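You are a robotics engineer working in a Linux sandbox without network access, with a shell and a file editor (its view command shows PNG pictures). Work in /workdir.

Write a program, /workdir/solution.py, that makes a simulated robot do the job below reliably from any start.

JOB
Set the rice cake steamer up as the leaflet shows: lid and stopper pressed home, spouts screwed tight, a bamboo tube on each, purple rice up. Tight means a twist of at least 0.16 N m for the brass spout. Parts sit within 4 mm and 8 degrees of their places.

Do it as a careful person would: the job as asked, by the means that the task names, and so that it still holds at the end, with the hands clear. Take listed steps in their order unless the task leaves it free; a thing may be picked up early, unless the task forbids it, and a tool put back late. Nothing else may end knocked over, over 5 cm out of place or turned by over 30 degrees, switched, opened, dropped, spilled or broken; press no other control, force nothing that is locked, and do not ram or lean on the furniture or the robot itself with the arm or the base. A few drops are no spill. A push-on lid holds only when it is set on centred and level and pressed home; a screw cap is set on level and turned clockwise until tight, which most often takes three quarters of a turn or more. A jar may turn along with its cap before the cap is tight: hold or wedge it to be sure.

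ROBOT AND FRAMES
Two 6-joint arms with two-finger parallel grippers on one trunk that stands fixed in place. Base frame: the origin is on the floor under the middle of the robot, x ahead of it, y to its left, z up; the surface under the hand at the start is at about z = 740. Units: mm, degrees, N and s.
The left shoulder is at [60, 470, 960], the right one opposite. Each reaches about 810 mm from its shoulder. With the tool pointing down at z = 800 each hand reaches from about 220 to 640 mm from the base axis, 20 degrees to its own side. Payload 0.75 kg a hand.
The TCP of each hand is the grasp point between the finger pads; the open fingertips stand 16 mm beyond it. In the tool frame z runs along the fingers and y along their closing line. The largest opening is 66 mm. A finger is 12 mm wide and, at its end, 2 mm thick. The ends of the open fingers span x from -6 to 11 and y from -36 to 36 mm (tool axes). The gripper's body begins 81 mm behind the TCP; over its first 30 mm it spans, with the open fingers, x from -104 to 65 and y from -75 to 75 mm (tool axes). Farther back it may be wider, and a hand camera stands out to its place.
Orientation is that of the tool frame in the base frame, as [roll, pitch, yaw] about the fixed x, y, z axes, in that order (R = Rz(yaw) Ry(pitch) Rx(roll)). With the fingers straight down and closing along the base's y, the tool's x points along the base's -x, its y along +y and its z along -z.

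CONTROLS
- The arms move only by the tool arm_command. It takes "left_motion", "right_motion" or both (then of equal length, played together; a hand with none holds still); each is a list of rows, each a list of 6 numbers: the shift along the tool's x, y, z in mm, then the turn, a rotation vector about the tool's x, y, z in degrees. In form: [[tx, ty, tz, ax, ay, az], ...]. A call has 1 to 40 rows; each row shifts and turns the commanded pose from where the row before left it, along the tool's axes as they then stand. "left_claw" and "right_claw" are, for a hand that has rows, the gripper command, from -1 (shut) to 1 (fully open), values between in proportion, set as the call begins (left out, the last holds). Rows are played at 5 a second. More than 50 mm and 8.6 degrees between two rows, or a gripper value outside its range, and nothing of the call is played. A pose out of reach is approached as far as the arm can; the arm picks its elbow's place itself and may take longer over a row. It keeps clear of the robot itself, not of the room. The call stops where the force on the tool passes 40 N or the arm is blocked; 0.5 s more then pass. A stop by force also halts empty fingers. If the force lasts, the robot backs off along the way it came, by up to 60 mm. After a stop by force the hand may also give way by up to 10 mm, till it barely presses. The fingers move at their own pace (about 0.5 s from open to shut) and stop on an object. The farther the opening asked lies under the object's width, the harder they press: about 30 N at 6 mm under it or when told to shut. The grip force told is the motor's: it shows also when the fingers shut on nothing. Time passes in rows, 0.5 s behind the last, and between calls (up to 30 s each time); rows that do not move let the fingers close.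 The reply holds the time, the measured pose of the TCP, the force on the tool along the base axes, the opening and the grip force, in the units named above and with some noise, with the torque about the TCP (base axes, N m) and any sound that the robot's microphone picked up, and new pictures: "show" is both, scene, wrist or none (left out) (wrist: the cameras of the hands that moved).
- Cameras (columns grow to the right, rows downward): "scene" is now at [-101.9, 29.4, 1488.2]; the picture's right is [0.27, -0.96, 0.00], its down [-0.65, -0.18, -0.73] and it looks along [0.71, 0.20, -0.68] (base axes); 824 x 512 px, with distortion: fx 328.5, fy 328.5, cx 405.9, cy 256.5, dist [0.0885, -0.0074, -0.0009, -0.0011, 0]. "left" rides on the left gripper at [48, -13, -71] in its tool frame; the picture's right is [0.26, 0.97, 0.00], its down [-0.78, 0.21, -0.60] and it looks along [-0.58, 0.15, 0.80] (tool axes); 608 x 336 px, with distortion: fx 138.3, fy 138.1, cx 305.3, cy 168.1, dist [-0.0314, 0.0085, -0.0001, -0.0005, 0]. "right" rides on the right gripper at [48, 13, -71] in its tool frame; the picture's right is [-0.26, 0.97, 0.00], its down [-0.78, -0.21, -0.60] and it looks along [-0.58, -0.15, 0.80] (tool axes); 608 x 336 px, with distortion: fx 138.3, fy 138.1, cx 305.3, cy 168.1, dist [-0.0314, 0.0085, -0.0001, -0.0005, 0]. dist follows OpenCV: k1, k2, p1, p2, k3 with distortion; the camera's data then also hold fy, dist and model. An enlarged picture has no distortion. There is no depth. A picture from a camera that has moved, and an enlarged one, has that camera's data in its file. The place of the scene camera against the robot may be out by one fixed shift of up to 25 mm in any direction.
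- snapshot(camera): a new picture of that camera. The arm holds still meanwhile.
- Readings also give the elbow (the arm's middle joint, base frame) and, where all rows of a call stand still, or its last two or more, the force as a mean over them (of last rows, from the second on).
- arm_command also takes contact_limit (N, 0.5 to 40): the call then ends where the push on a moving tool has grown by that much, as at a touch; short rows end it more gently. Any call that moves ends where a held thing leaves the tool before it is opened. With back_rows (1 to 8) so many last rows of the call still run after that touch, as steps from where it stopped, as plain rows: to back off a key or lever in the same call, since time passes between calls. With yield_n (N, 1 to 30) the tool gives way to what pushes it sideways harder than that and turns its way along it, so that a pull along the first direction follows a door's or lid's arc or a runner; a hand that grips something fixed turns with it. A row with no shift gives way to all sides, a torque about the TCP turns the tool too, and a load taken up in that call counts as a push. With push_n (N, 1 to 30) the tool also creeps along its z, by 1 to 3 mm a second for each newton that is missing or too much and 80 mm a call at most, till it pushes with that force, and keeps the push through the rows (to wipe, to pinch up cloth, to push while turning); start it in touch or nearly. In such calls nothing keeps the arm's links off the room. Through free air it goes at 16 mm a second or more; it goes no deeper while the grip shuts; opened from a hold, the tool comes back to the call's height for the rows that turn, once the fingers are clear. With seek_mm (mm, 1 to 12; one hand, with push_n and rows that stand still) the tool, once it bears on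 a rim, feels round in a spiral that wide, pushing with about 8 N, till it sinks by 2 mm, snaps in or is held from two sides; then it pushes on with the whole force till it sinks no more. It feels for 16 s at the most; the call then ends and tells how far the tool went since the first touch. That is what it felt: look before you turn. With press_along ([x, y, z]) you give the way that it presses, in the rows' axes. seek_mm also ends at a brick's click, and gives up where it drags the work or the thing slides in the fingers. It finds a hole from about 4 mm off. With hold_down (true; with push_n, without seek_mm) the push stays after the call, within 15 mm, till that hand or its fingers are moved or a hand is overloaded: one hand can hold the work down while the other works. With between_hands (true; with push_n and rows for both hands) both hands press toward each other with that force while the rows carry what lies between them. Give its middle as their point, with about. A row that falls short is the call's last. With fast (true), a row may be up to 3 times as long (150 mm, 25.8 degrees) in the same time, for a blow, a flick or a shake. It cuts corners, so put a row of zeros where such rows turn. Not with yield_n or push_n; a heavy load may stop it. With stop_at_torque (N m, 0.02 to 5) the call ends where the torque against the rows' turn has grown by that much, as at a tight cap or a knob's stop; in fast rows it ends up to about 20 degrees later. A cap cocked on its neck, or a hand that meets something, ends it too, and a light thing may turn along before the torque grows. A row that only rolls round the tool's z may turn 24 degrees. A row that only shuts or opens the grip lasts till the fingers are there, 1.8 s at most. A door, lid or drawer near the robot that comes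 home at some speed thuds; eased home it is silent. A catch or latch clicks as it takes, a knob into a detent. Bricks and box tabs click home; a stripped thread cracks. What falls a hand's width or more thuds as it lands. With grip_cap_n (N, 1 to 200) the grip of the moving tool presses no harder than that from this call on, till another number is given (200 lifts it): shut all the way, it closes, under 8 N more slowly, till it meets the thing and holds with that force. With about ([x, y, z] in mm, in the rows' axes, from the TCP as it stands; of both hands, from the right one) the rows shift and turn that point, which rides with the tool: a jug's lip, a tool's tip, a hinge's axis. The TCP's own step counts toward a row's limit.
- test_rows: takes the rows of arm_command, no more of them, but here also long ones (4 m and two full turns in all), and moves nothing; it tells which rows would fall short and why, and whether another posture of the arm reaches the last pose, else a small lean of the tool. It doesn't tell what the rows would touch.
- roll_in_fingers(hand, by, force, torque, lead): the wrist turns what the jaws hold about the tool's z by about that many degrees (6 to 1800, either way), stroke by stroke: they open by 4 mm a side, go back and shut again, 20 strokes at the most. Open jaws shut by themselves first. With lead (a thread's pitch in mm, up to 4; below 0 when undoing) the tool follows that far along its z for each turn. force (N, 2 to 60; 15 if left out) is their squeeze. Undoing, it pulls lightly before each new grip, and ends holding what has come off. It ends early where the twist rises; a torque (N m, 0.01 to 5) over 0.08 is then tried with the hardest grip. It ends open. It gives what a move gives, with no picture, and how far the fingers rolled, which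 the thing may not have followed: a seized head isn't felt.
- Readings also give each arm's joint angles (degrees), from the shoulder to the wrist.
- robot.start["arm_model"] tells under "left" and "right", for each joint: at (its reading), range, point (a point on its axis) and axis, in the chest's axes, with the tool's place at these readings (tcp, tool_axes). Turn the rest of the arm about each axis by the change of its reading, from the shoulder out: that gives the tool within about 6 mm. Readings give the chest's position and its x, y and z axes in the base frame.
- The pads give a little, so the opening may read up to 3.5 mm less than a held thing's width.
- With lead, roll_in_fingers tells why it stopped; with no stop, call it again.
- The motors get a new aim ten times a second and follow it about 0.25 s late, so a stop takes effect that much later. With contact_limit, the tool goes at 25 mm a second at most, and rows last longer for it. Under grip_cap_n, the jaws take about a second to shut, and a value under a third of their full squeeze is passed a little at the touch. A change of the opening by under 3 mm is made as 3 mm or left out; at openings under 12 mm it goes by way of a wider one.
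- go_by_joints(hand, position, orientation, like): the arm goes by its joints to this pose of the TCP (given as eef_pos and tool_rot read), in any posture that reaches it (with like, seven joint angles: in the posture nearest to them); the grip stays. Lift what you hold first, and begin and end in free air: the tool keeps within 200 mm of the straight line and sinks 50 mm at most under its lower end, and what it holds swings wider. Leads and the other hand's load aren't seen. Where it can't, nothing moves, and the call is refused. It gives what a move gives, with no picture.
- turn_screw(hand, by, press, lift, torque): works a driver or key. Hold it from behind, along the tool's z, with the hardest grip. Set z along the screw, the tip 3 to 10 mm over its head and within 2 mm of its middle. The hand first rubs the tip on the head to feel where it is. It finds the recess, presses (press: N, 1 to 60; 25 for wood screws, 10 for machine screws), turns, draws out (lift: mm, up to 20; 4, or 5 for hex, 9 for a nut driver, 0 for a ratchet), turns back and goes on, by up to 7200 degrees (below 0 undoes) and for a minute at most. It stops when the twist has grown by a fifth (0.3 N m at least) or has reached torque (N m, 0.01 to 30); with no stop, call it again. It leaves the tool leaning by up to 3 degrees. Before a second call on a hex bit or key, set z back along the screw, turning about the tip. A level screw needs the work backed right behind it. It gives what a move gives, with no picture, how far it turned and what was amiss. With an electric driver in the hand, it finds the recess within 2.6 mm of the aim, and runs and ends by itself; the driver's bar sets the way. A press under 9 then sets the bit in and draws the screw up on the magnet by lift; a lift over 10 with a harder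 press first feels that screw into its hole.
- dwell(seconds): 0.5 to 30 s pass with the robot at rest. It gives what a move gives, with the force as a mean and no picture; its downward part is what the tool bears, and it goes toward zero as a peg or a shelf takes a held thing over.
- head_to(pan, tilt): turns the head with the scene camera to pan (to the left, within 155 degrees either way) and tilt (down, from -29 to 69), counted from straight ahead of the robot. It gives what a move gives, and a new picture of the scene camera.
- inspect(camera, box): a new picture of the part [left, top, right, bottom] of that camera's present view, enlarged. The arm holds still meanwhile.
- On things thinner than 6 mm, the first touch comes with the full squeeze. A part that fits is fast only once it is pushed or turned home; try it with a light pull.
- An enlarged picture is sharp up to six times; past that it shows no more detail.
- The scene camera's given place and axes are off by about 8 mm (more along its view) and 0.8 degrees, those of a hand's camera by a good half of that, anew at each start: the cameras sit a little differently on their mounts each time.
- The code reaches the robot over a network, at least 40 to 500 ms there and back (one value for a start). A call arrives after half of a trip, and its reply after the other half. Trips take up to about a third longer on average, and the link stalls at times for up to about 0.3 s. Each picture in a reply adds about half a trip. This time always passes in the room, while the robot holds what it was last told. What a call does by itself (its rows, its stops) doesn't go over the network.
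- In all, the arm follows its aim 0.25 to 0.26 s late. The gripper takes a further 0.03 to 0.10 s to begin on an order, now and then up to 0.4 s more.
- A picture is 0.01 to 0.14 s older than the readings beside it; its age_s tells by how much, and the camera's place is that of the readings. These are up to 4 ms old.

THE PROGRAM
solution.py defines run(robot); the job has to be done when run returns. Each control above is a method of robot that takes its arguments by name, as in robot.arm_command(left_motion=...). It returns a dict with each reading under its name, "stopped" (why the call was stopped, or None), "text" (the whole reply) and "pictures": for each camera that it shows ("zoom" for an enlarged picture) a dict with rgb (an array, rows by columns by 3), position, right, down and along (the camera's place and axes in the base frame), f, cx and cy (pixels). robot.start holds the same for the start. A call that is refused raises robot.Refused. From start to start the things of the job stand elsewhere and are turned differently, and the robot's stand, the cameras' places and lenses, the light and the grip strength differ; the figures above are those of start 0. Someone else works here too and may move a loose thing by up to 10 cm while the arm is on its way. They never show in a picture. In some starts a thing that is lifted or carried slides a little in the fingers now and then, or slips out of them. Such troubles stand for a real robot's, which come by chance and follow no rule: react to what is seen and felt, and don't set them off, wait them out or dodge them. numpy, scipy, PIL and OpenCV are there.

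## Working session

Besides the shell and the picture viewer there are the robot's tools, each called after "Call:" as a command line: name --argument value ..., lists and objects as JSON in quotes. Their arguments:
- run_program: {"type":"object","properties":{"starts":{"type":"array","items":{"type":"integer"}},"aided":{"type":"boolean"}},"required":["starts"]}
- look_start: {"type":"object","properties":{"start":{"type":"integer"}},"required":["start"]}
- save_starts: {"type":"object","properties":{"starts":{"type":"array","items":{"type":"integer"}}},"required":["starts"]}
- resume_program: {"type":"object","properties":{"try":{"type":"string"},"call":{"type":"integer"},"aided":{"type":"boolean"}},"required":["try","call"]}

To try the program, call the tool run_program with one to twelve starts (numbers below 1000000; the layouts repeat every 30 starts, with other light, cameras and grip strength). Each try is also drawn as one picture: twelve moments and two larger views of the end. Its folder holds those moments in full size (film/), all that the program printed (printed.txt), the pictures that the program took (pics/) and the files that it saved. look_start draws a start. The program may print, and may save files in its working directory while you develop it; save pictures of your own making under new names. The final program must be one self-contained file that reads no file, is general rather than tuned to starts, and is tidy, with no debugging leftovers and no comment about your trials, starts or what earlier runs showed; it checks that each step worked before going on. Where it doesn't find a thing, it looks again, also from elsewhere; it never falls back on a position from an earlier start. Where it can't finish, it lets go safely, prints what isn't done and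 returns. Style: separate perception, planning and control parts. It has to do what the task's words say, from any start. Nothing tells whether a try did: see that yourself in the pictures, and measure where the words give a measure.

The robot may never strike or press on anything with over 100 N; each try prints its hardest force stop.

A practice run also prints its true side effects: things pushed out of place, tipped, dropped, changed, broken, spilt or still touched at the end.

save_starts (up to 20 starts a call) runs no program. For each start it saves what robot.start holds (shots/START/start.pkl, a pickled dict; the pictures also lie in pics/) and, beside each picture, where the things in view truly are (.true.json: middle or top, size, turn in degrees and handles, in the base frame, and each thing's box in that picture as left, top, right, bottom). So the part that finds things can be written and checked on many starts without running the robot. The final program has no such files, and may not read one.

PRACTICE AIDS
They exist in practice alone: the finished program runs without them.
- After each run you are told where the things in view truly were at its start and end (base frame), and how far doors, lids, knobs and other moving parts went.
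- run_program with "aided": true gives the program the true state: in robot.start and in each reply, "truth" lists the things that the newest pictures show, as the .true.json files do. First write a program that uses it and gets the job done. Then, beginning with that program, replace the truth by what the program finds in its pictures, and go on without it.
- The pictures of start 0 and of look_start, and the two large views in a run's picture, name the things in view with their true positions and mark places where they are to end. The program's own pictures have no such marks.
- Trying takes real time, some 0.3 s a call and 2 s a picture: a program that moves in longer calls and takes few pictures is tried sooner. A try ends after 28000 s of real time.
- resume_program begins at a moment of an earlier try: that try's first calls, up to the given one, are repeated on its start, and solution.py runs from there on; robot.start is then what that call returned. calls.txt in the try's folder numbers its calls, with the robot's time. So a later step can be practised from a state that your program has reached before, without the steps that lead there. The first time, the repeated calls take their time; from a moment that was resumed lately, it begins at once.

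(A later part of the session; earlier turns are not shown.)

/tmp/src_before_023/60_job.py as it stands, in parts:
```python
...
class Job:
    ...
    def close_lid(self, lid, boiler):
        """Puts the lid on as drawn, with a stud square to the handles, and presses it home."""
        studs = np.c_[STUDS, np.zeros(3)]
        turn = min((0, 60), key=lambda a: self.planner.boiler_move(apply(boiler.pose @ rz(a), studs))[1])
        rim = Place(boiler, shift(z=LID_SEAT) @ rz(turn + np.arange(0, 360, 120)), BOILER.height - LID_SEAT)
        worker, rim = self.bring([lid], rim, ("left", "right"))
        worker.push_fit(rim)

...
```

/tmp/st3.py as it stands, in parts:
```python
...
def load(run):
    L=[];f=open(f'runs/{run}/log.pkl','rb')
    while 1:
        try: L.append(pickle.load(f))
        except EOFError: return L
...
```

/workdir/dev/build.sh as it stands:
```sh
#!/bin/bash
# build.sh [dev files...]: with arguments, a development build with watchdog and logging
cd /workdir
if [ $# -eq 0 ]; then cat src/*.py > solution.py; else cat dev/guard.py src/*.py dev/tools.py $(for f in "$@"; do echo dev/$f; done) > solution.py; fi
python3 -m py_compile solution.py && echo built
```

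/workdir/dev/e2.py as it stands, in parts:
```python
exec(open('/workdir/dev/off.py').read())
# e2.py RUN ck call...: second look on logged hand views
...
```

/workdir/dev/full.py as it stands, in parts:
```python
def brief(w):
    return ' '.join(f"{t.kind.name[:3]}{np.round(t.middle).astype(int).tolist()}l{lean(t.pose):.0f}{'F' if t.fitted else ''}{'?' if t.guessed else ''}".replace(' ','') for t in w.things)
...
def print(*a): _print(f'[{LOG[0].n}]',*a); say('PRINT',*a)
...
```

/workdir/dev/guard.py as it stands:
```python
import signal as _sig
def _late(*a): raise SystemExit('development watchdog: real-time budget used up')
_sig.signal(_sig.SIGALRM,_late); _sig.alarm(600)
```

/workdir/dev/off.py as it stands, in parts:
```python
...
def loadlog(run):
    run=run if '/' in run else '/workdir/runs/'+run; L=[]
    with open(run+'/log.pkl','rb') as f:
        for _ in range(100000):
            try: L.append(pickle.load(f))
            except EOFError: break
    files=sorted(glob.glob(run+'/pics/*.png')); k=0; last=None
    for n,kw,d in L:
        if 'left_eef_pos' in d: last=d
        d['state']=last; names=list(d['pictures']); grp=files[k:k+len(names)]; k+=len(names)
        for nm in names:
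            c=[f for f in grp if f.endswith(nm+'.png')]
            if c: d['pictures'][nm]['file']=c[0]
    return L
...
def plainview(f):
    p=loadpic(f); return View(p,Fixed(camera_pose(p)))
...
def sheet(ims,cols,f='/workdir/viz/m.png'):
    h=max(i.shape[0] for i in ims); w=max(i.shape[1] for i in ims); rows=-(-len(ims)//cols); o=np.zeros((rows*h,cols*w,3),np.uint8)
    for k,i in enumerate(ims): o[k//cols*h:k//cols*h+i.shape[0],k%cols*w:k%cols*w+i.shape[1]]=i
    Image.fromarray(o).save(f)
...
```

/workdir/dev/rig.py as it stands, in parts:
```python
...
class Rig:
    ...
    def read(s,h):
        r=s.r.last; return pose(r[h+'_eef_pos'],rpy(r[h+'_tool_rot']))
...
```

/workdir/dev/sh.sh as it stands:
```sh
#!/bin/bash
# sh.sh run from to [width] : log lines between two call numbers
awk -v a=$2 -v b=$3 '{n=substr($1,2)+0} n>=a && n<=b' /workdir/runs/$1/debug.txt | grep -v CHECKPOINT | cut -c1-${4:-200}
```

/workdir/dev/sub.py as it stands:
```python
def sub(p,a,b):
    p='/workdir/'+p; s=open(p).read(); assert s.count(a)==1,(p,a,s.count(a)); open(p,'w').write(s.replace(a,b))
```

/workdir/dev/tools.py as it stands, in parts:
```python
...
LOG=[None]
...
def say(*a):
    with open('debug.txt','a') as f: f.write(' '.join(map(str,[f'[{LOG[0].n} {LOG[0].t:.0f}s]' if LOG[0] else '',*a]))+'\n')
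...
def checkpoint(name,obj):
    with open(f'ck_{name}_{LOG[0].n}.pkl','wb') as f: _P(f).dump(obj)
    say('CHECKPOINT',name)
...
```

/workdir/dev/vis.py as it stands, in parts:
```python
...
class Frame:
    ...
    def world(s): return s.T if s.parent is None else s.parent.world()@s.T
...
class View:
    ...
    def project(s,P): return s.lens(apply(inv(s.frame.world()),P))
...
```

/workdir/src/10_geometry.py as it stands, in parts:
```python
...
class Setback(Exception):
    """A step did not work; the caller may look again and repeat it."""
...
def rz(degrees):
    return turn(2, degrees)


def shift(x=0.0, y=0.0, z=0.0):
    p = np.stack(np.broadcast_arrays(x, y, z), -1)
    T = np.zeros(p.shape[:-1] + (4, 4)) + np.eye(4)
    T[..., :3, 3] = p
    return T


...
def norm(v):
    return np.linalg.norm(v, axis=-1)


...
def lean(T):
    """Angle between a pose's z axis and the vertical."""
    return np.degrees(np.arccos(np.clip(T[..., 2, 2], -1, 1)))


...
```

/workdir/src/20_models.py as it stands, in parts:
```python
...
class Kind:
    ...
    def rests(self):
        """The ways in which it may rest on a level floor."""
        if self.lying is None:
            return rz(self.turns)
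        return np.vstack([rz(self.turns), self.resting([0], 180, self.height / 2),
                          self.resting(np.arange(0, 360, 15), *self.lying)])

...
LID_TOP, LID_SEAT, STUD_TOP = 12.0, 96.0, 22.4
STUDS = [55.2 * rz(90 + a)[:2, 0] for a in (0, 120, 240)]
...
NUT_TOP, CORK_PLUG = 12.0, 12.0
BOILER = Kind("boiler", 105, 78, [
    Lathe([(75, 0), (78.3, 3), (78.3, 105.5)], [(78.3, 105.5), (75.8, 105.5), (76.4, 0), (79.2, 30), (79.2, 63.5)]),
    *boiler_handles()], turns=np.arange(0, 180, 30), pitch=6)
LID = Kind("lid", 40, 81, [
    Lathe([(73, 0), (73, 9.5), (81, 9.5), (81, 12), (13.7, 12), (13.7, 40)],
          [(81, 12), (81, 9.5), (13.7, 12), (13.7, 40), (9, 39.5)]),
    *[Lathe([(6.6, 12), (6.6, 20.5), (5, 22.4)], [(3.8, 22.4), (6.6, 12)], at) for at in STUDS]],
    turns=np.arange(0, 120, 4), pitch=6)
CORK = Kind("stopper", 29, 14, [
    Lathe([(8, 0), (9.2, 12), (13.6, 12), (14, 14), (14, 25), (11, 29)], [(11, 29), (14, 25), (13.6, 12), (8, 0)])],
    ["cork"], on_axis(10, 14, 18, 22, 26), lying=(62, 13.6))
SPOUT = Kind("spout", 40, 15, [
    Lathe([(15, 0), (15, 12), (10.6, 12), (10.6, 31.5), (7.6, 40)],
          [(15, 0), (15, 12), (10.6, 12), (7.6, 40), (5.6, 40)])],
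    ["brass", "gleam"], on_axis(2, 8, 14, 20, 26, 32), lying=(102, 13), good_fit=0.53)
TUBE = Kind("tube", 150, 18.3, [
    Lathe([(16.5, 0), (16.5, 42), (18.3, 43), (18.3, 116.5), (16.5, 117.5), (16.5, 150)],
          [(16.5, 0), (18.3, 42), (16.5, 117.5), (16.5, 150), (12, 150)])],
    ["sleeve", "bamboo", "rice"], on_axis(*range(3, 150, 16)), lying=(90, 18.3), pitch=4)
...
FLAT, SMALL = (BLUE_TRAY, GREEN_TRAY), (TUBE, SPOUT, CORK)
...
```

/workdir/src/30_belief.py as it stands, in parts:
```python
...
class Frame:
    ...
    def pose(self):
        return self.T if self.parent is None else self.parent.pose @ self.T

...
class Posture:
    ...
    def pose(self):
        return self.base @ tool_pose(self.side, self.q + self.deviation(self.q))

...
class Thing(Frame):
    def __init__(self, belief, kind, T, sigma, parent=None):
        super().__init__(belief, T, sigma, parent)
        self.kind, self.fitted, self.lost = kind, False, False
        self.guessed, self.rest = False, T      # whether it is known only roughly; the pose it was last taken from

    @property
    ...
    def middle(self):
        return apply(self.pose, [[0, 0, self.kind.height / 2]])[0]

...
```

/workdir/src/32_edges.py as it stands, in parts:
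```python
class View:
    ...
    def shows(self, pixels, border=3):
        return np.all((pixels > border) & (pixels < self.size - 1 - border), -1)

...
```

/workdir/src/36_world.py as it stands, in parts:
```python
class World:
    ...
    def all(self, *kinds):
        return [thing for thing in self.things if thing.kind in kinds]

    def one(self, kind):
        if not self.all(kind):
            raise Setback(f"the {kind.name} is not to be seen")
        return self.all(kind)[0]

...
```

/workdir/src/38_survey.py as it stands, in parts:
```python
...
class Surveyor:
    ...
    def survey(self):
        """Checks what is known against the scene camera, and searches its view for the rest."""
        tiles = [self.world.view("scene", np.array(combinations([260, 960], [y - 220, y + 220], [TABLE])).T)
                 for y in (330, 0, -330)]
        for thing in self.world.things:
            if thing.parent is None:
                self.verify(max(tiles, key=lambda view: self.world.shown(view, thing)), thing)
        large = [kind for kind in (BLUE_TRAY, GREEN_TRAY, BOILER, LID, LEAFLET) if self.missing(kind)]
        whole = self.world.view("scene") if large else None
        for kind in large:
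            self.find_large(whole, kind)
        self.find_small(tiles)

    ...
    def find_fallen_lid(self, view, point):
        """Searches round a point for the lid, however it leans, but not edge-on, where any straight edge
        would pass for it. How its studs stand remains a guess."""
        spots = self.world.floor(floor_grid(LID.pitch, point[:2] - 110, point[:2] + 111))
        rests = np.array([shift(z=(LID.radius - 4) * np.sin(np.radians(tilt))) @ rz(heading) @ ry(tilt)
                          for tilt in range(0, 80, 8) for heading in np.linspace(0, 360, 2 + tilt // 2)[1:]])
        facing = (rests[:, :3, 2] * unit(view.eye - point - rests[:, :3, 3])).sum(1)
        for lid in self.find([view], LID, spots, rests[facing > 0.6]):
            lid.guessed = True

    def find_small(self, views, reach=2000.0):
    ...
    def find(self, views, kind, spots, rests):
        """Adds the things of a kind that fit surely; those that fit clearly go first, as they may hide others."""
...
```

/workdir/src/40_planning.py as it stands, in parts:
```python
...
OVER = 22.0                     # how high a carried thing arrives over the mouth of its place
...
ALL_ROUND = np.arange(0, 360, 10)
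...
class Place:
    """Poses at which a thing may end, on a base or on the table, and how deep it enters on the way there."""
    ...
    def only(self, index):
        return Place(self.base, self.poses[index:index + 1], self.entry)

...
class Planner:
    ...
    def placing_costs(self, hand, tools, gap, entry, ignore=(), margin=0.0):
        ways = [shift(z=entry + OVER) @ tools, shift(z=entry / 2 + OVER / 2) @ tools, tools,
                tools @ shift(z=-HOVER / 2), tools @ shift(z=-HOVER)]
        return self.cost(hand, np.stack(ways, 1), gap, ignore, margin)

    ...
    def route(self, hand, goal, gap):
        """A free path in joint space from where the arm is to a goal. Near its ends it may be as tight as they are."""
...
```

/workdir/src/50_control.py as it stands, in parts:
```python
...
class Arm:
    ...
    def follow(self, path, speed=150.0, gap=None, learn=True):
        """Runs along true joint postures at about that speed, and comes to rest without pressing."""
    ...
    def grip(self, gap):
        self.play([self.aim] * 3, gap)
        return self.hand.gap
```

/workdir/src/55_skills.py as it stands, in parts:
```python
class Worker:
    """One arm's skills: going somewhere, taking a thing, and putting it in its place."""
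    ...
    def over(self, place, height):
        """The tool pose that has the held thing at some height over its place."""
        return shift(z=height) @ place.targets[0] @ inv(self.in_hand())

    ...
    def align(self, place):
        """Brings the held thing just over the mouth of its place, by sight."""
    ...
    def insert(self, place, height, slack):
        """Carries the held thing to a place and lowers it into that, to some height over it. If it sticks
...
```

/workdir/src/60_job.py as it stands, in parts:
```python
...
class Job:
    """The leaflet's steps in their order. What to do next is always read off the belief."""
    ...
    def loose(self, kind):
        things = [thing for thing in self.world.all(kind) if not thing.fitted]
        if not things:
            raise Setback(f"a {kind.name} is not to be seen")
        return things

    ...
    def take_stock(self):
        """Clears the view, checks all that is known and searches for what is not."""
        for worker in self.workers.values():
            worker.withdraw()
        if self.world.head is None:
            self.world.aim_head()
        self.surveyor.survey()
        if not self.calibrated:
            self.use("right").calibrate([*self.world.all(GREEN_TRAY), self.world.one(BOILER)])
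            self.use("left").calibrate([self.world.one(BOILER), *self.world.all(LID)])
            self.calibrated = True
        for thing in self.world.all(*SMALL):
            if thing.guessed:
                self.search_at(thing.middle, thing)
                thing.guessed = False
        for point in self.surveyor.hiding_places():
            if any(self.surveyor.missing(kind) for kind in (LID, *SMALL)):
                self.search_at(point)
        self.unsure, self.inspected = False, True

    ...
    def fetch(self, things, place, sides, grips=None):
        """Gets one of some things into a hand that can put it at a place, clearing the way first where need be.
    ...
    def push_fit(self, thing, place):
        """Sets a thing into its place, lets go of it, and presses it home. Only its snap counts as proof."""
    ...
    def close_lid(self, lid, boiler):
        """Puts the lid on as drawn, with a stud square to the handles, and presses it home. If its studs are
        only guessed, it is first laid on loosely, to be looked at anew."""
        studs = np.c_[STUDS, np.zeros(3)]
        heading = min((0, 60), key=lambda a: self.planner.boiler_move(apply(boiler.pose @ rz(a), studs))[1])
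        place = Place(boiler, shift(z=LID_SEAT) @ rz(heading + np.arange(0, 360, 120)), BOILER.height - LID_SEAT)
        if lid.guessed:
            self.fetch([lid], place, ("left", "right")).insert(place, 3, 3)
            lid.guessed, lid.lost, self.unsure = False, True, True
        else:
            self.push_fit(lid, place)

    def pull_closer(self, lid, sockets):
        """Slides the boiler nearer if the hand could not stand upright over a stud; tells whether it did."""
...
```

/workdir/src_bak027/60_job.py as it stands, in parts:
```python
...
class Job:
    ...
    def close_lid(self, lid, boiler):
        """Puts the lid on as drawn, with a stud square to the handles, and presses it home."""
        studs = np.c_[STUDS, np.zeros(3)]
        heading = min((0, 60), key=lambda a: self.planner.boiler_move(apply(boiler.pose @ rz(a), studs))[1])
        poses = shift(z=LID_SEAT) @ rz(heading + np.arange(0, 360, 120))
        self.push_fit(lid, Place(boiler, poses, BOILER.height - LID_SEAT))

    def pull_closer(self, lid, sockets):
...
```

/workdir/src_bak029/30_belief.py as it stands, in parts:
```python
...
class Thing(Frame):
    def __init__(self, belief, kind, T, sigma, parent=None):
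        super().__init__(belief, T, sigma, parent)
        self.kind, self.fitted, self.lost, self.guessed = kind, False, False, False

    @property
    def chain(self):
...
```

View /workdir/viz/m.png

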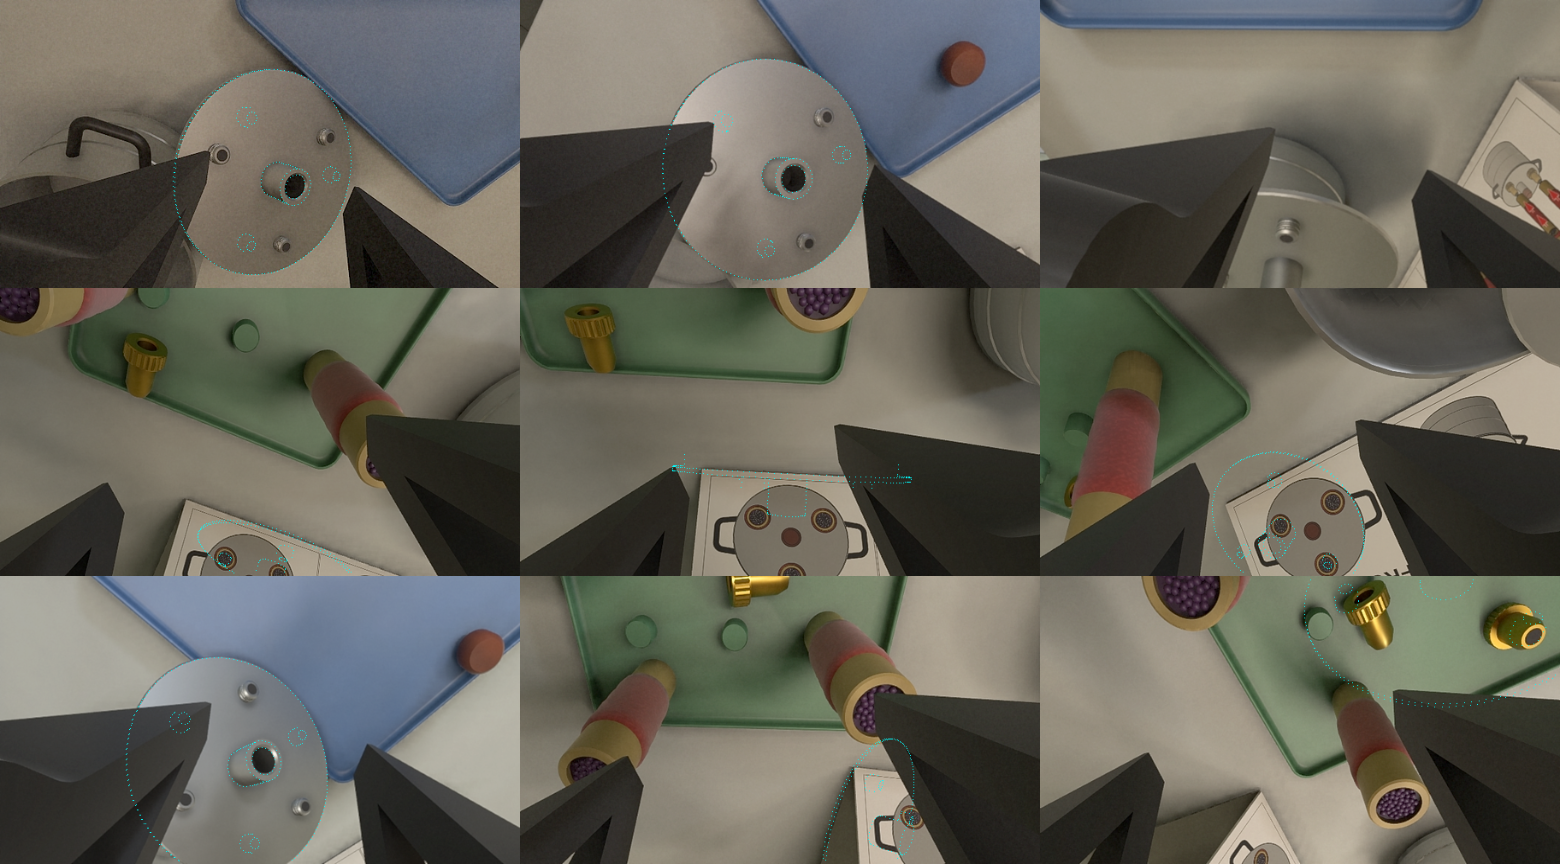

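```bash
cd /workdir; timeout 100 python3 - <<'E'
exec(open('/workdir/dev/sub.py').read())
sub('src/38_survey.py','''would pass for it. How its studs stand remains a guess."""''','''would pass for it. Then it is found once more, now in each turn about its axis."""''')
sub('src/38_survey.py','''            lid.guessed = True
''','''            lid.lost, foot = True, lid.pose[:3, 3]
            self.find([view], LID, foot[None], shift(*-foot) @ lid.pose @ LID.rests())
''')
sub('src/60_job.py','''        """Puts the lid on as drawn, with a stud square to the handles, and presses it home. If its studs are
        only guessed, it is first laid on loosely, to be looked at anew."""
''','''        """Puts the lid on as drawn, with a stud square to the handles, and presses it home."""
''')
sub('src/60_job.py','''        place = Place(boiler, shift(z=LID_SEAT) @ rz(heading + np.arange(0, 360, 120)), BOILER.height - LID_SEAT)
        if lid.guessed:
            self.fetch([lid], place, ("left", "right")).insert(place, 3, 3)
            lid.guessed, lid.lost, self.unsure = False, True, True
        else:
            self.push_fit(lid, place)
''','''        poses = shift(z=LID_SEAT) @ rz(heading + np.arange(0, 360, 120))
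        self.push_fit(lid, Place(boiler, poses, BOILER.height - LID_SEAT))
''')
sub('src/60_job.py','''        for thing in self.world.all(*SMALL):
            if thing.guessed:''','''        for thing in self.world.things:
            if thing.guessed:''')
sub('src/30_belief.py','''        self.kind, self.fitted, self.lost = kind, False, False
        self.guessed, self.rest = False, T      # whether it is known only roughly; the pose it was last taken from
''','''        self.kind, self.fitted, self.lost, self.guessed = kind, False, False, False
        self.rest = T       # the pose from which it was last taken
''')
E
timeout 550 python3 dev/l1.py runs/030_start90/ck_view_59.pkl runs/030_start95/ck_view_52.pkl runs/030_start98/ck_view_51.pkl
```

```text
030_start90/ck_view_59.pkl [531. 198. 740.] FOUND 8s 0.72 sh0.84 [540. 215. 799.] l37 | 0.57 sh0.84 [540. 215. 799.] l37 | 0.56 sh0.85 [540. 215. 799.] l37
030_start95/ck_view_52.pkl [494. 175. 740.] FOUND 7s 0.77 sh0.73 [493. 184. 809.] l36 | 0.59 sh0.80 [493. 184. 809.] l36 | 0.59 sh0.80 [493. 184. 809.] l36
030_start98/ck_view_51.pkl [487. 157. 740.] FOUND 7s 0.68 sh0.63 [484. 155. 818.] l53 | 0.55 sh0.63 [484. 155. 817.] l53 | 0.55 sh0.62 [484. 155. 818.] l53
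```

View /workdir/viz/m.png

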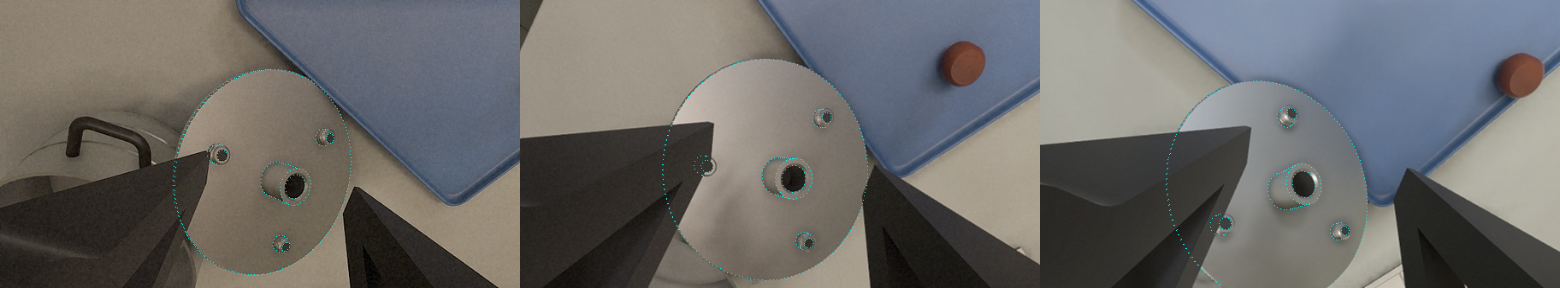

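```bash
cd /workdir; cat > dev/quick.py <<'E'

_carry=Worker.carry; ST={'drop':{'stopper':1,'tube':0},'n':0}
RNG=[]
def carry(s,place):
    if not RNG: RNG.append(np.random.default_rng(int(abs(LOG[0].start['left_eef_pos'][0]*10+LOG[0].start['right_eef_pos'][1]*1000))))
    k=s.hand.held.kind.name
    if ST['drop'].get(k) and place.base is not None:
        ST['drop'][k]=0
        pl=place.only(s.placing_costs(place).argmin()); path=s.route(s.over(pl,pl.entry+OVER))
        s.arm.follow(path[:int(len(path)*RNG[0].uniform(0,.8))+2]); where=s.hand.held.middle.round()
        s.arm.grip(s.grip.opening+10); time.sleep(1); s.arm.grip(0)
        raise Setback(f'injected drop of the {k} at {where}')
    return _carry(s,place)
Worker.carry=carry
class Quit(Exception): pass
def advance(s):
    say('STEP',brief(s.world)); checkpoint('job',s)
    lid=s.world.one(LID)
    if not lid.fitted: s.close_lid(lid,s.world.one(BOILER)); return True
    sockets=[Place(lid,shift(*stud,LID_TOP)@rz(ALL_ROUND),STUD_TOP-LID_TOP) for stud in STUDS]
    if s.pull_closer(lid,sockets): return True
    cork=s.world.one(CORK)
    if not cork.fitted:
        s.push_fit(cork,Place(lid,shift(z=LID.height-CORK_PLUG)@rz(ALL_ROUND),CORK_PLUG)); return True
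    nozzle=Place(lid,shift(z=NUT_TOP)@sockets[2].poses,SPOUT.height-NUT_TOP)
    if 'home' not in ST:
        ST['drop']['tube']=1
        w=s.fetch(s.loose(TUBE),nozzle,('right','left')); ST['home']=w.hand.held.rest; ST['tube']=w.hand.held; w.carry(nozzle)
    if ST['tube'].lost: raise Setback('dropped tube not found')
    w=s.fetch([ST['tube']],nozzle,('right','left')); w.align(w.carry(nozzle))
    o=min([o for o in LOG[0].truth if o['name']=='bamboo tube'],key=lambda o:norm(np.array(o['centre'])-w.hand.held.middle)); print('tube over the stud, true tilt',o['tilt'])
    raise Quit
Job.advance=advance
_es=ends_swapped
def ends_swapped(view,kind,T,b):
    r=_es(view,kind,T,b)
    if r: say('SWAPPED',kind.name,np.round(T[:3,3]),'lean %.0f'%lean(T))
    return r
_run2=run
def run(robot):
    try: _run2(robot)
    except Quit: pass
_sig.alarm(1800); Job.MOST_SETBACKS=7
E
dev/build.sh full.py quick.py
```

```text
built
```

Call:
run_program --starts '[99,100,101,102,103,104,105,106]' --aided true

```text
start 99: the program ran to its end; ended at 815 s after 289 calls; force stops 0; side effects: none; picture: runs/031_start99/film.png
truly, at the start (base frame, mm): steamer boiler middle [430.0, 60.0, 792.0], turned -24.0 degrees; bamboo tube middle [426.0, -217.0, 819.0], turned 87.0 degrees; bamboo tube middle [352.0, -348.0, 819.0], turned 163.0 degrees; bamboo tube middle [449.0, -325.0, 819.0], turned 8.0 degrees; steamer lid middle [405.0, 353.0, 764.0], turned 98.0 degrees; cork stopper middle [524.0, 373.0, 758.0], turned -93.0 degrees; brass spout middle [301.0, -211.0, 764.0], turned 87.0 degrees; brass spout middle [450.0, -267.0, 757.0], turned 111.0 degrees; brass spout middle [348.0, -261.0, 757.0], turned 79.0 degrees; green tray middle [362.0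, -284.0, 751.0], turned -93.0 degrees; leaflet middle [682.0, -44.0, 873.0], turned -88.0 degrees
truly, at the end (base frame, mm): steamer boiler middle [408.0, 78.0, 793.0], turned -28.0 degrees; bamboo tube middle [426.0, -217.0, 819.0], turned 87.0 degrees; bamboo tube middle [352.0, -348.0, 819.0], turned 163.0 degrees; bamboo tube middle [449.0, -325.0, 819.0], turned 8.0 degrees; steamer lid middle [408.0, 78.0, 857.0], turned 28.0 degrees; cork stopper middle [560.0, 227.0, 754.0], turned -147.0 degrees; brass spout middle [301.0, -211.0, 764.0], turned 87.0 degrees; brass spout middle [450.0, -267.0, 757.0], turned 111.0 degrees; brass spout middle [348.0, -261.0, 757.0], turned 79.0 degrees; blue tray middle [415.0, 376.0, 747.0], turned -77.0 degrees; green tray middle [362.0, -284.0, 751.0], turned -93.0 degrees
[99] Setback: injected drop of the stopper at [521. 277. 835.]
[133] Setback: the stopper is not where it was
[178] Setback: the stopper is not where it was
[189] Setback: the stopper is not where it was
[200] Setback: the stopper is not where it was
[233] Setback: the stopper is not where it was
[244] Setback: the stopper is not where it was
[286] Setback: the stopper is not to be seen
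[289] Not done: spout, 0 of 3 fitted.
[289] Not done: stopper, 0 of 1 fitted.
[289] Not done: tube, 0 of 3 fitted.

start 100: the program ran to its end; ended at 432 s after 237 calls; force stops 0; side effects: steamer tube2 is still touched; picture: runs/031_start100/film.png
truly, at the start (base frame, mm): steamer boiler middle [515.0, 33.0, 792.0], turned 172.0 degrees; bamboo tube middle [536.0, -188.0, 819.0], turned 94.0 degrees; bamboo tube middle [474.0, -303.0, 819.0], turned -161.0 degrees; bamboo tube middle [635.0, -266.0, 815.0], turned -163.0 degrees; steamer lid middle [440.0, 365.0, 764.0], turned -84.0 degrees; cork stopper middle [567.0, 339.0, 758.0], turned 96.0 degrees; brass spout middle [412.0, -196.0, 764.0], turned 94.0 degrees; brass spout middle [468.0, -234.0, 757.0], turned 61.0 degrees; brass spout middle [599.0, -342.0, 757.0], turned 105.0 degrees; green tray middle [481.0, -262.0, 751.0], turned -86.0 degrees
truly, at the end (base frame, mm): steamer boiler middle [422.0, 93.0, 793.0], turned 178.0 degrees; bamboo tube middle [597.0, -30.0, 815.0], turned 155.0 degrees; bamboo tube middle [474.0, -303.0, 819.0], turned -161.0 degrees; bamboo tube middle [420.0, 39.0, 971.0], turned 8.0 degrees; steamer lid middle [422.0, 93.0, 857.0], turned 178.0 degrees; cork stopper middle [422.0, 93.0, 880.0], turned 23.0 degrees; brass spout middle [410.0, -198.0, 764.0], turned 93.0 degrees; brass spout middle [467.0, -234.0, 757.0], turned 100.0 degrees; brass spout middle [601.0, -342.0, 757.0], turned 68.0 degrees; blue tray middle [475.0, 369.0, 747.0], turned -84.0 degrees; leaflet middle [785.0, 30.0, 873.0], turned -86.0 degrees; green tray middle [481.0, -262.0, 751.0], turned -86.0 degrees
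[103] Setback: injected drop of the stopper at [568. 309. 821.]
[171] Setback: injected drop of the tube at [ 616. -220.  862.]
[183] Setback: the tube is not as it was in the fingers
[187] Setback: the right arm was stopped: stopped in row 12 (right hand): the held thing left the tool; the commanded pose is now the measured one
[237] tube over the stud, true tilt 0

start 101: the program ran to its end; ended at 411 s after 213 calls; force stops 0; side effects: steamer tube1 is still touched; picture: runs/031_start101/film.png
truly, at the start (base frame, mm): steamer boiler middle [366.0, 52.0, 792.0], turned 154.0 degrees; bamboo tube middle [450.0, -168.0, 819.0], turned 84.0 degrees; bamboo tube middle [405.0, -246.0, 819.0], turned -111.0 degrees; bamboo tube middle [525.0, -341.0, 815.0], turned -179.0 degrees; steamer lid middle [341.0, 362.0, 764.0], turned -11.0 degrees; cork stopper middle [489.0, 365.0, 758.0], turned -171.0 degrees; brass spout middle [325.0, -155.0, 764.0], turned 84.0 degrees; brass spout middle [315.0, -279.0, 757.0], turned -96.0 degrees; brass spout middle [362.0, -319.0, 757.0], turned 66.0 degrees; green tray middle [383.0, -232.0, 751.0], turned -96.0 degrees; blue tray middle [381.0, 354.0, 747.0], turned -86.0 degrees; leaflet middle [701.0, -48.0, 873.0], turned -102.0 degrees
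truly, at the end (base frame, mm): steamer boiler middle [365.0, 54.0, 793.0], turned 155.0 degrees; bamboo tube middle [271.0, 204.0, 815.0], turned 64.0 degrees; bamboo tube middle [421.0, 58.0, 967.0], turned 143.0 degrees; bamboo tube middle [525.0, -341.0, 815.0], turned -179.0 degrees; steamer lid middle [365.0, 54.0, 857.0], turned -85.0 degrees; cork stopper middle [365.0, 54.0, 880.0], turned 178.0 degrees; brass spout middle [325.0, -155.0, 764.0], turned 84.0 degrees; brass spout middle [313.0, -279.0, 757.0], turned -133.0 degrees; brass spout middle [360.0, -318.0, 757.0], turned 103.0 degrees; leaflet middle [701.0, -48.0, 873.0], turned -102.0 degrees; blue tray middle [381.0, 354.0, 747.0], turned -86.0 degrees; green tray middle [383.0, -232.0, 751.0], turned -96.0 degrees
[92] Setback: injected drop of the stopper at [491. 320. 813.]
[161] Setback: injected drop of the tube at [353. -39. 938.]
[213] tube over the stud, true tilt 1

start 102: the program ran to its end; ended at 1003 s after 330 calls; force stops 0; side effects: none; picture: runs/031_start102/film.png
truly, at the start (base frame, mm): steamer boiler middle [479.0, 49.0, 792.0], turned 160.0 degrees; bamboo tube middle [563.0, -223.0, 819.0], turned 84.0 degrees; bamboo tube middle [407.0, -262.0, 819.0], turned 52.0 degrees; bamboo tube middle [482.0, -354.0, 819.0], turned -70.0 degrees; steamer lid middle [444.0, 334.0, 764.0], turned -101.0 degrees; cork stopper middle [601.0, 317.0, 758.0], turned 36.0 degrees; brass spout middle [439.0, -210.0, 764.0], turned 84.0 degrees; brass spout middle [468.0, -296.0, 757.0], turned 172.0 degrees; brass spout middle [588.0, -291.0, 757.0], turned 54.0 degrees; blue tray middle [478.0, 327.0, 747.0], turned -101.0 degrees; green tray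 middle [496.0, -286.0, 751.0], turned -96.0 degrees
truly, at the end (base frame, mm): steamer boiler middle [428.0, 86.0, 793.0], turned 160.0 degrees; bamboo tube middle [563.0, -223.0, 819.0], turned 84.0 degrees; bamboo tube middle [407.0, -262.0, 819.0], turned 52.0 degrees; bamboo tube middle [482.0, -354.0, 819.0], turned -70.0 degrees; steamer lid middle [428.0, 86.0, 857.0], turned 160.0 degrees; cork stopper middle [526.0, 162.0, 754.0], turned 27.0 degrees; brass spout middle [439.0, -210.0, 764.0], turned 84.0 degrees; brass spout middle [588.0, -291.0, 757.0], turned 54.0 degrees; blue tray middle [478.0, 327.0, 747.0], turned -101.0 degrees; green tray middle [496.0, -286.0, 751.0], turned -96.0 degrees
[97] Setback: injected drop of the stopper at [509. 166. 868.]
[120] Setback: the stopper is not where it was
[162] Setback: the stopper is not to be seen
[204] Setback: the stopper is not to be seen
[228] Setback: the stopper is not where it was
[270] Setback: the stopper is not to be seen
[284] Setback: the stopper is not where it was
[327] Setback: the stopper is not to be seen
[330] Not done: spout, 0 of 3 fitted.
[330] Not done: stopper, 0 of 1 fitted.
[330] Not done: tube, 0 of 3 fitted.

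start 103: the program ran to its end; ended at 1146 s after 397 calls; force stops 0; side effects: none; picture: runs/031_start103/film.png
truly, at the start (base frame, mm): steamer boiler middle [471.0, 17.0, 792.0], turned -176.0 degrees; bamboo tube middle [547.0, -188.0, 819.0], turned 100.0 degrees; bamboo tube middle [553.0, -289.0, 819.0], turned -82.0 degrees; bamboo tube middle [561.0, -352.0, 819.0], turned 14.0 degrees; steamer lid middle [477.0, 307.0, 765.0], turned 100.0 degrees; cork stopper middle [533.0, 440.0, 758.0], turned -7.0 degrees; brass spout middle [424.0, -209.0, 764.0], turned 100.0 degrees; brass spout middle [482.0, -334.0, 757.0], turned -22.0 degrees; brass spout middle [352.0, -345.0, 753.0], turned 37.0 degrees; green tray middle [500.0, -267.0, 751.0], turned -80.0 degrees; blue tray middle [516.0, 354.0, 747.0], turned -82.0 degrees
truly, at the end (base frame, mm): steamer boiler middle [417.0, 94.0, 793.0], turned 179.0 degrees; bamboo tube middle [547.0, -188.0, 819.0], turned 100.0 degrees; bamboo tube middle [553.0, -289.0, 819.0], turned -82.0 degrees; bamboo tube middle [561.0, -352.0, 819.0], turned 14.0 degrees; steamer lid middle [417.0, 94.0, 857.0], turned 58.0 degrees; brass spout middle [424.0, -209.0, 764.0], turned 100.0 degrees; brass spout middle [482.0, -334.0, 757.0], turned -22.0 degrees; brass spout middle [352.0, -345.0, 753.0], turned 37.0 degrees; blue tray middle [516.0, 354.0, 747.0], turned -82.0 degrees; green tray middle [500.0, -267.0, 751.0], turned -80.0 degrees
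[99] Setback: injected drop of the stopper at [507. 221. 869.]
[142] Setback: the stopper is not to be seen
[184] Setback: the stopper is not to be seen
[226] Setback: the stopper is not to be seen
[268] Setback: the stopper is not to be seen
[310] Setback: the stopper is not to be seen
[352] Setback: the stopper is not to be seen
[394] Setback: the stopper is not to be seen
[397] Not done: spout, 0 of 3 fitted.
[397] Not done: stopper, 0 of 1 fitted.
[397] Not done: tube, 0 of 3 fitted.

start 104: the program ran to its end; ended at 459 s after 224 calls; force stops 0; side effects: steamer tube2 is still touched; picture: runs/031_start104/film.png
truly, at the start (base frame, mm): steamer boiler middle [516.0, -18.0, 792.0], turned 18.0 degrees; bamboo tube middle [601.0, -210.0, 819.0], turned 88.0 degrees; bamboo tube middle [603.0, -324.0, 819.0], turned -94.0 degrees; bamboo tube middle [572.0, -363.0, 819.0], turned -139.0 degrees; steamer lid middle [527.0, 322.0, 764.0], turned -14.0 degrees; cork stopper middle [659.0, 342.0, 758.0], turned -85.0 degrees; brass spout middle [476.0, -207.0, 764.0], turned 88.0 degrees; brass spout middle [428.0, -315.0, 757.0], turned 76.0 degrees; brass spout middle [537.0, -281.0, 757.0], turned 73.0 degrees; green tray middle [539.0, -279.0, 751.0], turned -92.0 degrees; blue tray middle [543.0, 323.0, 747.0], turned -93.0 degrees
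truly, at the end (base frame, mm): steamer boiler middle [450.0, 118.0, 793.0], turned 14.0 degrees; bamboo tube middle [601.0, -210.0, 819.0], turned 88.0 degrees; bamboo tube middle [603.0, -324.0, 819.0], turned -94.0 degrees; bamboo tube middle [468.0, 64.0, 967.0], turned 108.0 degrees; steamer lid middle [450.0, 118.0, 857.0], turned -166.0 degrees; cork stopper middle [450.0, 118.0, 880.0], turned -77.0 degrees; brass spout middle [476.0, -207.0, 764.0], turned 88.0 degrees; brass spout middle [538.0, -282.0, 757.0], turned 36.0 degrees; blue tray middle [543.0, 323.0, 747.0], turned -93.0 degrees; green tray middle [539.0, -279.0, 751.0], turned -92.0 degrees; leaflet middle [861.0, -81.0, 873.0], turned -89.0 degrees
[115] Setback: injected drop of the stopper at [581. 226. 865.]
[181] Setback: injected drop of the tube at [525. -86. 981.]
[224] tube over the stud, true tilt 2

start 105: the program ran to its end; ended at 877 s after 313 calls; force stops 0; side effects: none; picture: runs/031_start105/film.png
truly, at the start (base frame, mm): steamer boiler middle [414.0, -22.0, 792.0], turned -86.0 degrees; bamboo tube middle [498.0, -221.0, 819.0], turned 101.0 degrees; bamboo tube middle [510.0, -318.0, 819.0], turned -167.0 degrees; bamboo tube middle [449.0, -280.0, 819.0], turned -43.0 degrees; steamer lid middle [399.0, 275.0, 764.0], turned -100.0 degrees; cork stopper middle [522.0, 264.0, 758.0], turned 96.0 degrees; brass spout middle [376.0, -245.0, 764.0], turned 101.0 degrees; brass spout middle [368.0, -417.0, 757.0], turned -26.0 degrees; brass spout middle [346.0, -326.0, 757.0], turned -90.0 degrees; blue tray middle [433.0, 269.0, 747.0], turned -100.0 degrees; green tray middle [453.0, -301.0, 751.0], turned -79.0 degrees; leaflet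 middle [757.0, -79.0, 873.0], turned -94.0 degrees
truly, at the end (base frame, mm): steamer boiler middle [363.0, 32.0, 793.0], turned -85.0 degrees; bamboo tube middle [498.0, -221.0, 819.0], turned 101.0 degrees; bamboo tube middle [510.0, -318.0, 819.0], turned -167.0 degrees; bamboo tube middle [449.0, -280.0, 819.0], turned -43.0 degrees; steamer lid middle [363.0, 32.0, 857.0], turned 154.0 degrees; cork stopper middle [440.0, 350.0, 758.0], turned -13.0 degrees; brass spout middle [376.0, -245.0, 764.0], turned 101.0 degrees; brass spout middle [368.0, -417.0, 757.0], turned -26.0 degrees; brass spout middle [346.0, -326.0, 757.0], turned -90.0 degrees; blue tray middle [389.0, 296.0, 747.0], turned -87.0 degrees; green tray middle [453.0, -301.0, 751.0], turned -79.0 degrees
[36] Setback: the left arm was stopped: stopped in row 9 (left hand): the held thing left the tool; the commanded pose is now the measured one
[128] Setback: injected drop of the stopper at [478. 159. 854.]
[171] Setback: the stopper is not to be seen
[211] Setback: the stopper is not where it was
[244] Setback: the stopper is not where it was
[286] Setback: the stopper is not to be seen
[298] Setback: the stopper is not where it was
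[310] Setback: the stopper is not where it was
[313] Not done: spout, 0 of 3 fitted.
[313] Not done: stopper, 0 of 1 fitted.
[313] Not done: tube, 0 of 3 fitted.

start 106: the program ran to its end; ended at 332 s after 180 calls; force stops 0; side effects: steamer tube2 is still touched; picture: runs/031_start106/film.png
truly, at the start (base frame, mm): steamer boiler middle [477.0, 33.0, 792.0], turned 139.0 degrees; bamboo tube middle [550.0, -185.0, 819.0], turned 90.0 degrees; bamboo tube middle [643.0, -356.0, 815.0], turned 86.0 degrees; bamboo tube middle [489.0, -227.0, 819.0], turned -63.0 degrees; steamer lid middle [458.0, 323.0, 765.0], turned 165.0 degrees; cork stopper middle [601.0, 354.0, 758.0], turned -9.0 degrees; brass spout middle [425.0, -185.0, 764.0], turned 90.0 degrees; brass spout middle [495.0, -338.0, 757.0], turned -161.0 degrees; brass spout middle [339.0, -318.0, 753.0], turned -73.0 degrees; green tray middle [490.0, -255.0, 751.0], turned -90.0 degrees; blue tray middle [491.0, 359.0, 747.0], turned -100.0 degrees
truly, at the end (base frame, mm): steamer boiler middle [416.0, 91.0, 793.0], turned 143.0 degrees; bamboo tube middle [550.0, -185.0, 819.0], turned 90.0 degrees; bamboo tube middle [643.0, -356.0, 815.0], turned 86.0 degrees; bamboo tube middle [475.0, 86.0, 936.0], turned 47.0 degrees; steamer lid middle [416.0, 91.0, 857.0], turned 143.0 degrees; cork stopper middle [416.0, 91.0, 880.0], turned -29.0 degrees; brass spout middle [425.0, -185.0, 764.0], turned 90.0 degrees; brass spout middle [495.0, -338.0, 757.0], turned -161.0 degrees; brass spout middle [339.0, -318.0, 753.0], turned -73.0 degrees; blue tray middle [491.0, 359.0, 747.0], turned -100.0 degrees; leaflet middle [815.0, 74.0, 873.0], turned -89.0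 degrees; green tray middle [490.0, -255.0, 751.0], turned -90.0 degrees
[96] Setback: injected drop of the stopper at [456. 127. 894.]
[159] Setback: injected drop of the tube at [480.  47. 952.]
[180] tube over the stud, true tilt 6
```

```bash
cd /workdir; timeout 100 python3 - <<'E'
import pickle
for s in range(99,107):
    f=open(f'/workdir/runs/031_start{s}/log.pkl','rb'); seen=None; out=[]
    for i in range(2000):
        try: c,kw,d=pickle.load(f)
        except EOFError: break
        for o in d.get('truth') or []:
            if o['name']=='cork stopper':
                t=(tuple(int(v) for v in o['centre']),o['tilt'])
                if i>90 and t[0][2]<765 and (seen is None or max(abs(a-b) for a,b in zip(t[0],seen[0]))>4 or abs(t[1]-seen[1])>4): out.append(f"{i}:{t[0]}t{t[1]}"); seen=t
    print(s,' '.join(out[:8]))
E
for s in 99 102 105; do echo == $s; awk '/injected/{f=1} f' runs/031_start$s/debug.txt | grep -E "SWAPPED|TAKE|STOCK|PRINT|vs stopper" | head -12 | sed -E 's/ (lea|tub|spo|blu|gre|boi|lid)\[[^ ]*//g' | cut -c1-170; done; grep -c SWAPPED runs/031_*/debug.txt
```

```text
99 91:(524, 373, 758)t0 98:(560, 227, 754)t90
100 91:(567, 339, 758)t0 102:(578, 349, 758)t62
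101 91:(491, 316, 758)t0
102 91:(601, 317, 758)t0 96:(526, 162, 754)t62
103 91:(533, 440, 758)t0 98:(511, 85, 754)t62
104 91:(659, 342, 758)t0 114:(583, 222, 758)t0
105 91:(522, 264, 758)t0 127:(534, 160, 758)t180 203:(437, 351, 762)t91
106 91:(601, 353, 759)t0
== 99
[99 176s] PRINT Setback: injected drop of the stopper at [521. 277. 835.]
[106 185s] SWAPPED stopper [571. 231. 767.] lean 179
[130 280s] STOCK sto[570,229,754]l63
[130 280s] TAKE left stopper [569.62 228.97 753.55] cost 7.3 pitch 45 roll 1 h 22 aux False
[133 287s] PRINT Setback: the stopper is not where it was
[175 428s] STOCK sto[568,231,753]l63
[175 428s] TAKE left stopper [568.17 231.22 753.32] cost 9.9 pitch 60 roll 1 h 22 aux False
[178 436s] PRINT Setback: the stopper is not where it was
[186 457s] STOCK sto[569,231,754]l1
[186 457s] TAKE left stopper [568.98 231.09 754.29] cost 3.4 pitch 15 roll 0 h 22 aux False
[189 463s] PRINT Setback: the stopper is not where it was
[197 486s] STOCK sto[569,231,754]l1
== 102
[97 191s] PRINT Setback: injected drop of the stopper at [509. 166. 868.]
[116 254s] STOCK sto[529,168,754]l62
[116 254s] TAKE left stopper [529.34 168.46 753.5 ] cost 7.2 pitch 65 roll 0 h 19 aux True
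[118 261s]    vs stopper true [526.0, 162.0, 754.0] y27 t62 err [ 3.5  6.2 -0.6] lean 61.1 y6
[120 265s] PRINT Setback: the stopper is not where it was
[162 415s] STOCK
[162 415s] PRINT Setback: the stopper is not to be seen
[204 565s] STOCK
[204 565s] PRINT Setback: the stopper is not to be seen
[222 628s] STOCK sto[528,168,753]l61
[222 628s] TAKE left stopper [528.11 167.91 753.26] cost 10.9 pitch 45 roll 1 h 19 aux True
[224 636s]    vs stopper true [526.0, 162.0, 754.0] y27 t62 err [ 2.3  5.8 -0.6] lean 61.0 y12
== 105
[128 256s] PRINT Setback: injected drop of the stopper at [478. 159. 854.]
[135 265s] SWAPPED stopper [529. 162. 741.] lean 1
[135 265s] SWAPPED stopper [529. 162. 741.] lean 1
[171 421s] STOCK
[171 421s] PRINT Setback: the stopper is not to be seen
[177 428s] STOCK sto[533,164,759]l180
[177 428s] TAKE left stopper [532.58 164.3  758.52] cost 9.7 pitch 135 roll 1 h 19 aux True
[180 439s]    vs stopper true [534.0, 160.0, 758.0] y111 t180 err [-1.4  3.9  0.6] lean 178.7 y-180
[183 443s]    vs stopper true [534.0, 160.0, 758.0] y111 t180 err [-1.5  4.   0.6] lean 178.1 y180
[186 448s]    vs stopper true [534.0, 160.0, 758.0] y111 t180 err [-1.4  3.9  0.6] lean 177.6 y180
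[196 467s]    vs stopper true [532.0, 160.0, 787.0] y114 t179 err [-1.1  3.1  0.7] lean 176.0 y179
[200 476s]    vs stopper true [436.0, 351.0, 776.0] y-16 t91 err [-1.2  3.7  0.6] lean 90.3 y-30
runs/031_start100/debug.txt:1
runs/031_start101/debug.txt:0
runs/031_start102/debug.txt:0
runs/031_start103/debug.txt:0
runs/031_start104/debug.txt:0
runs/031_start105/debug.txt:2
runs/031_start106/debug.txt:0
runs/031_start99/debug.txt:3
```

```bash
cd /workdir; cat > dev/l2.py <<'E'
# crop pictures round the true stopper: l2.py RUN:from:to ...
exec(open('/workdir/dev/off.py').read())
ims=[]
for a in sys.argv[1:]:
    run,lo,hi=a.split(':'); L=loadlog(run); n=0
    for i in range(int(lo),int(hi)):
        c=[o for o in L[i][2].get('truth') or [] if o['name']=='cork stopper']; f=f'/workdir/runs/{run}/m{i+1:04d}.png'
        for k,p in L[i][2]['pictures'].items():
            if c and 'file' in p and n<8:
                v=plainview(p['file']); x=np.array([c[0]['centre']]); px=v.project(x)[0]; s=v.focus[0]/norm(x[0]-v.eye)
                if v.shows(px[None],10)[0]:
                    g=f'/workdir/runs/{run}/m{i:04d}.png'; im=np.array(Image.open(g).convert('RGB')) if os.path.exists(g) else v.rgb
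                    r=int(50*s); o=cv2.getRectSubPix(np.ascontiguousarray(im),(2*r,2*r),tuple(map(float,px))); o=cv2.resize(o,(195,195),interpolation=cv2.INTER_CUBIC)
                    cv2.putText(o,f"{run[9:]}:{i} {L[i][1].get('camera','')[:1]} {s:.1f}",(2,12),0,.45,(255,255,0)); ims.append(o); n+=1
    ims+= [np.zeros((195,195,3),np.uint8)]*(-len(ims)%8)
sheet(ims,8)
E
timeout 200 python3 dev/l2.py 031_start99:100:135 031_start102:98:135 031_start103:100:145 031_start105:129:175 031_start105:203:246; dev/sh.sh 031_start102 104 121 200 | grep -E "stopper" | cut -c1-110 | sort -u -k5 | sort -n -t[ -k2 | head -30
```

```text
[104 200s]    match stopper:0.00/0 d[-5.   5.3  7.6 -0.2 -0.1  0. ]
[104 200s]    match stopper:0.07/9 d[ 1.   0.7 -0.  -0.1  0.1 -0. ]
[104 200s]    match stopper:0.08/19 d[-0.2  1.2 -0.1  0.4  0.3 -0. ]
[104 200s]    match stopper:0.22/15 d[ 0.6 -0.3 -0.6 -0.3 -0.2  0. ]
[104 200s]    match stopper:0.25/16 d[ 3.9  1.2 -3.6 -0.2  0.1  0. ]
[104 200s]    match stopper:0.27/15 d[ 5.1 -0.2 -3.9  0.4 -0.2  0. ]
[104 200s]    match stopper:0.28/15 d[ 0.8  2.4 -1.8  0.7  0.4  0. ]
[104 200s]    match stopper:0.33/58 d[ 0.4  0.8 -2.9 -1.2 -0.6 -0. ]
[104 200s]    match stopper:0.34/14 d[ 2.8  0.4 -2.1 -0.5  0.7  0. ]
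[104 200s]    match stopper:0.36/49 d[-6.9  1.1 11.8  4.3 -2.  -1.2]
[104 200s]    match stopper:0.36/54 d[ 6.2  4.2 -4.1  2.9 -2.3 -0.9]
[104 200s]    match stopper:0.36/60 d[-4.6 -1.5  7.2  0.2 -0.3 -0. ]
[104 200s]    match stopper:0.38/68 d[-12.8   8.2   7.5  -2.9  -4.4   0.9]
[104 200s]    match stopper:0.39/67 d[ 7.   6.2 -7.5  2.9  1.8 -0.8]
[104 200s]    match stopper:0.40/44 d[  9.7   4.5 -14.9   0.3  -1.2   0. ]
[104 200s]    match stopper:0.40/51 d[-6.7 -5.2  5.3  2.7 -0.2 -0.8]
[104 200s]    match stopper:0.41/62 d[-5.   6.7 21.6 -0.9 -0.5 -0. ]
[104 200s]    match stopper:0.42/17 d[ 0.2  2.6  0.1  0.5  0.7 -0. ]
[104 200s]    match stopper:0.42/43 d[-1.3 -0.4  1.1 -1.1  1.1  0.3]
[104 200s]    match stopper:0.43/45 d[ 2.2 -0.2 -2.1  0.6 -0.  -0.3]
[104 200s]    match stopper:0.43/54 d[  2.9  -3.5 -10.3   0.7   0.3   0. ]
[104 200s]    match stopper:0.44/44 d[-2.  -0.3 -1.1 -0.9  1.9  0.2]
[104 200s]    match stopper:0.44/51 d[ 2.  -0.1 -3.1 -4.2  0.4  1.2]
[104 200s]    match stopper:0.45/56 d[ 5.7 -2.5 -6.5  4.6 -1.4 -1.4]
[104 200s]    match stopper:0.47/43 d[ 3.   2.3 -3.2  1.3 -2.  -0.4]
[104 200s]    match stopper:0.48/41 d[ 0.6 -3.3  0.2 -5.7 -1.9  1.7]
[104 200s]    match stopper:0.56/49 d[-1.6  0.8 -4.1  3.7 -1.9 -1.1]
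[104 200s]    match stopper:0.59/54 d[ 5.6 -2.4  2.4 -4.2 -0.   1.3]
[106 214s]    match stopper:0.16/65 d[-3.2  0.2 -0.   0.5 -0.4  0. ]
[106 214s]    match stopper:0.37/66 d[ 0.5 -2.8 -4.4 -2.3  3.7  0.8]
```

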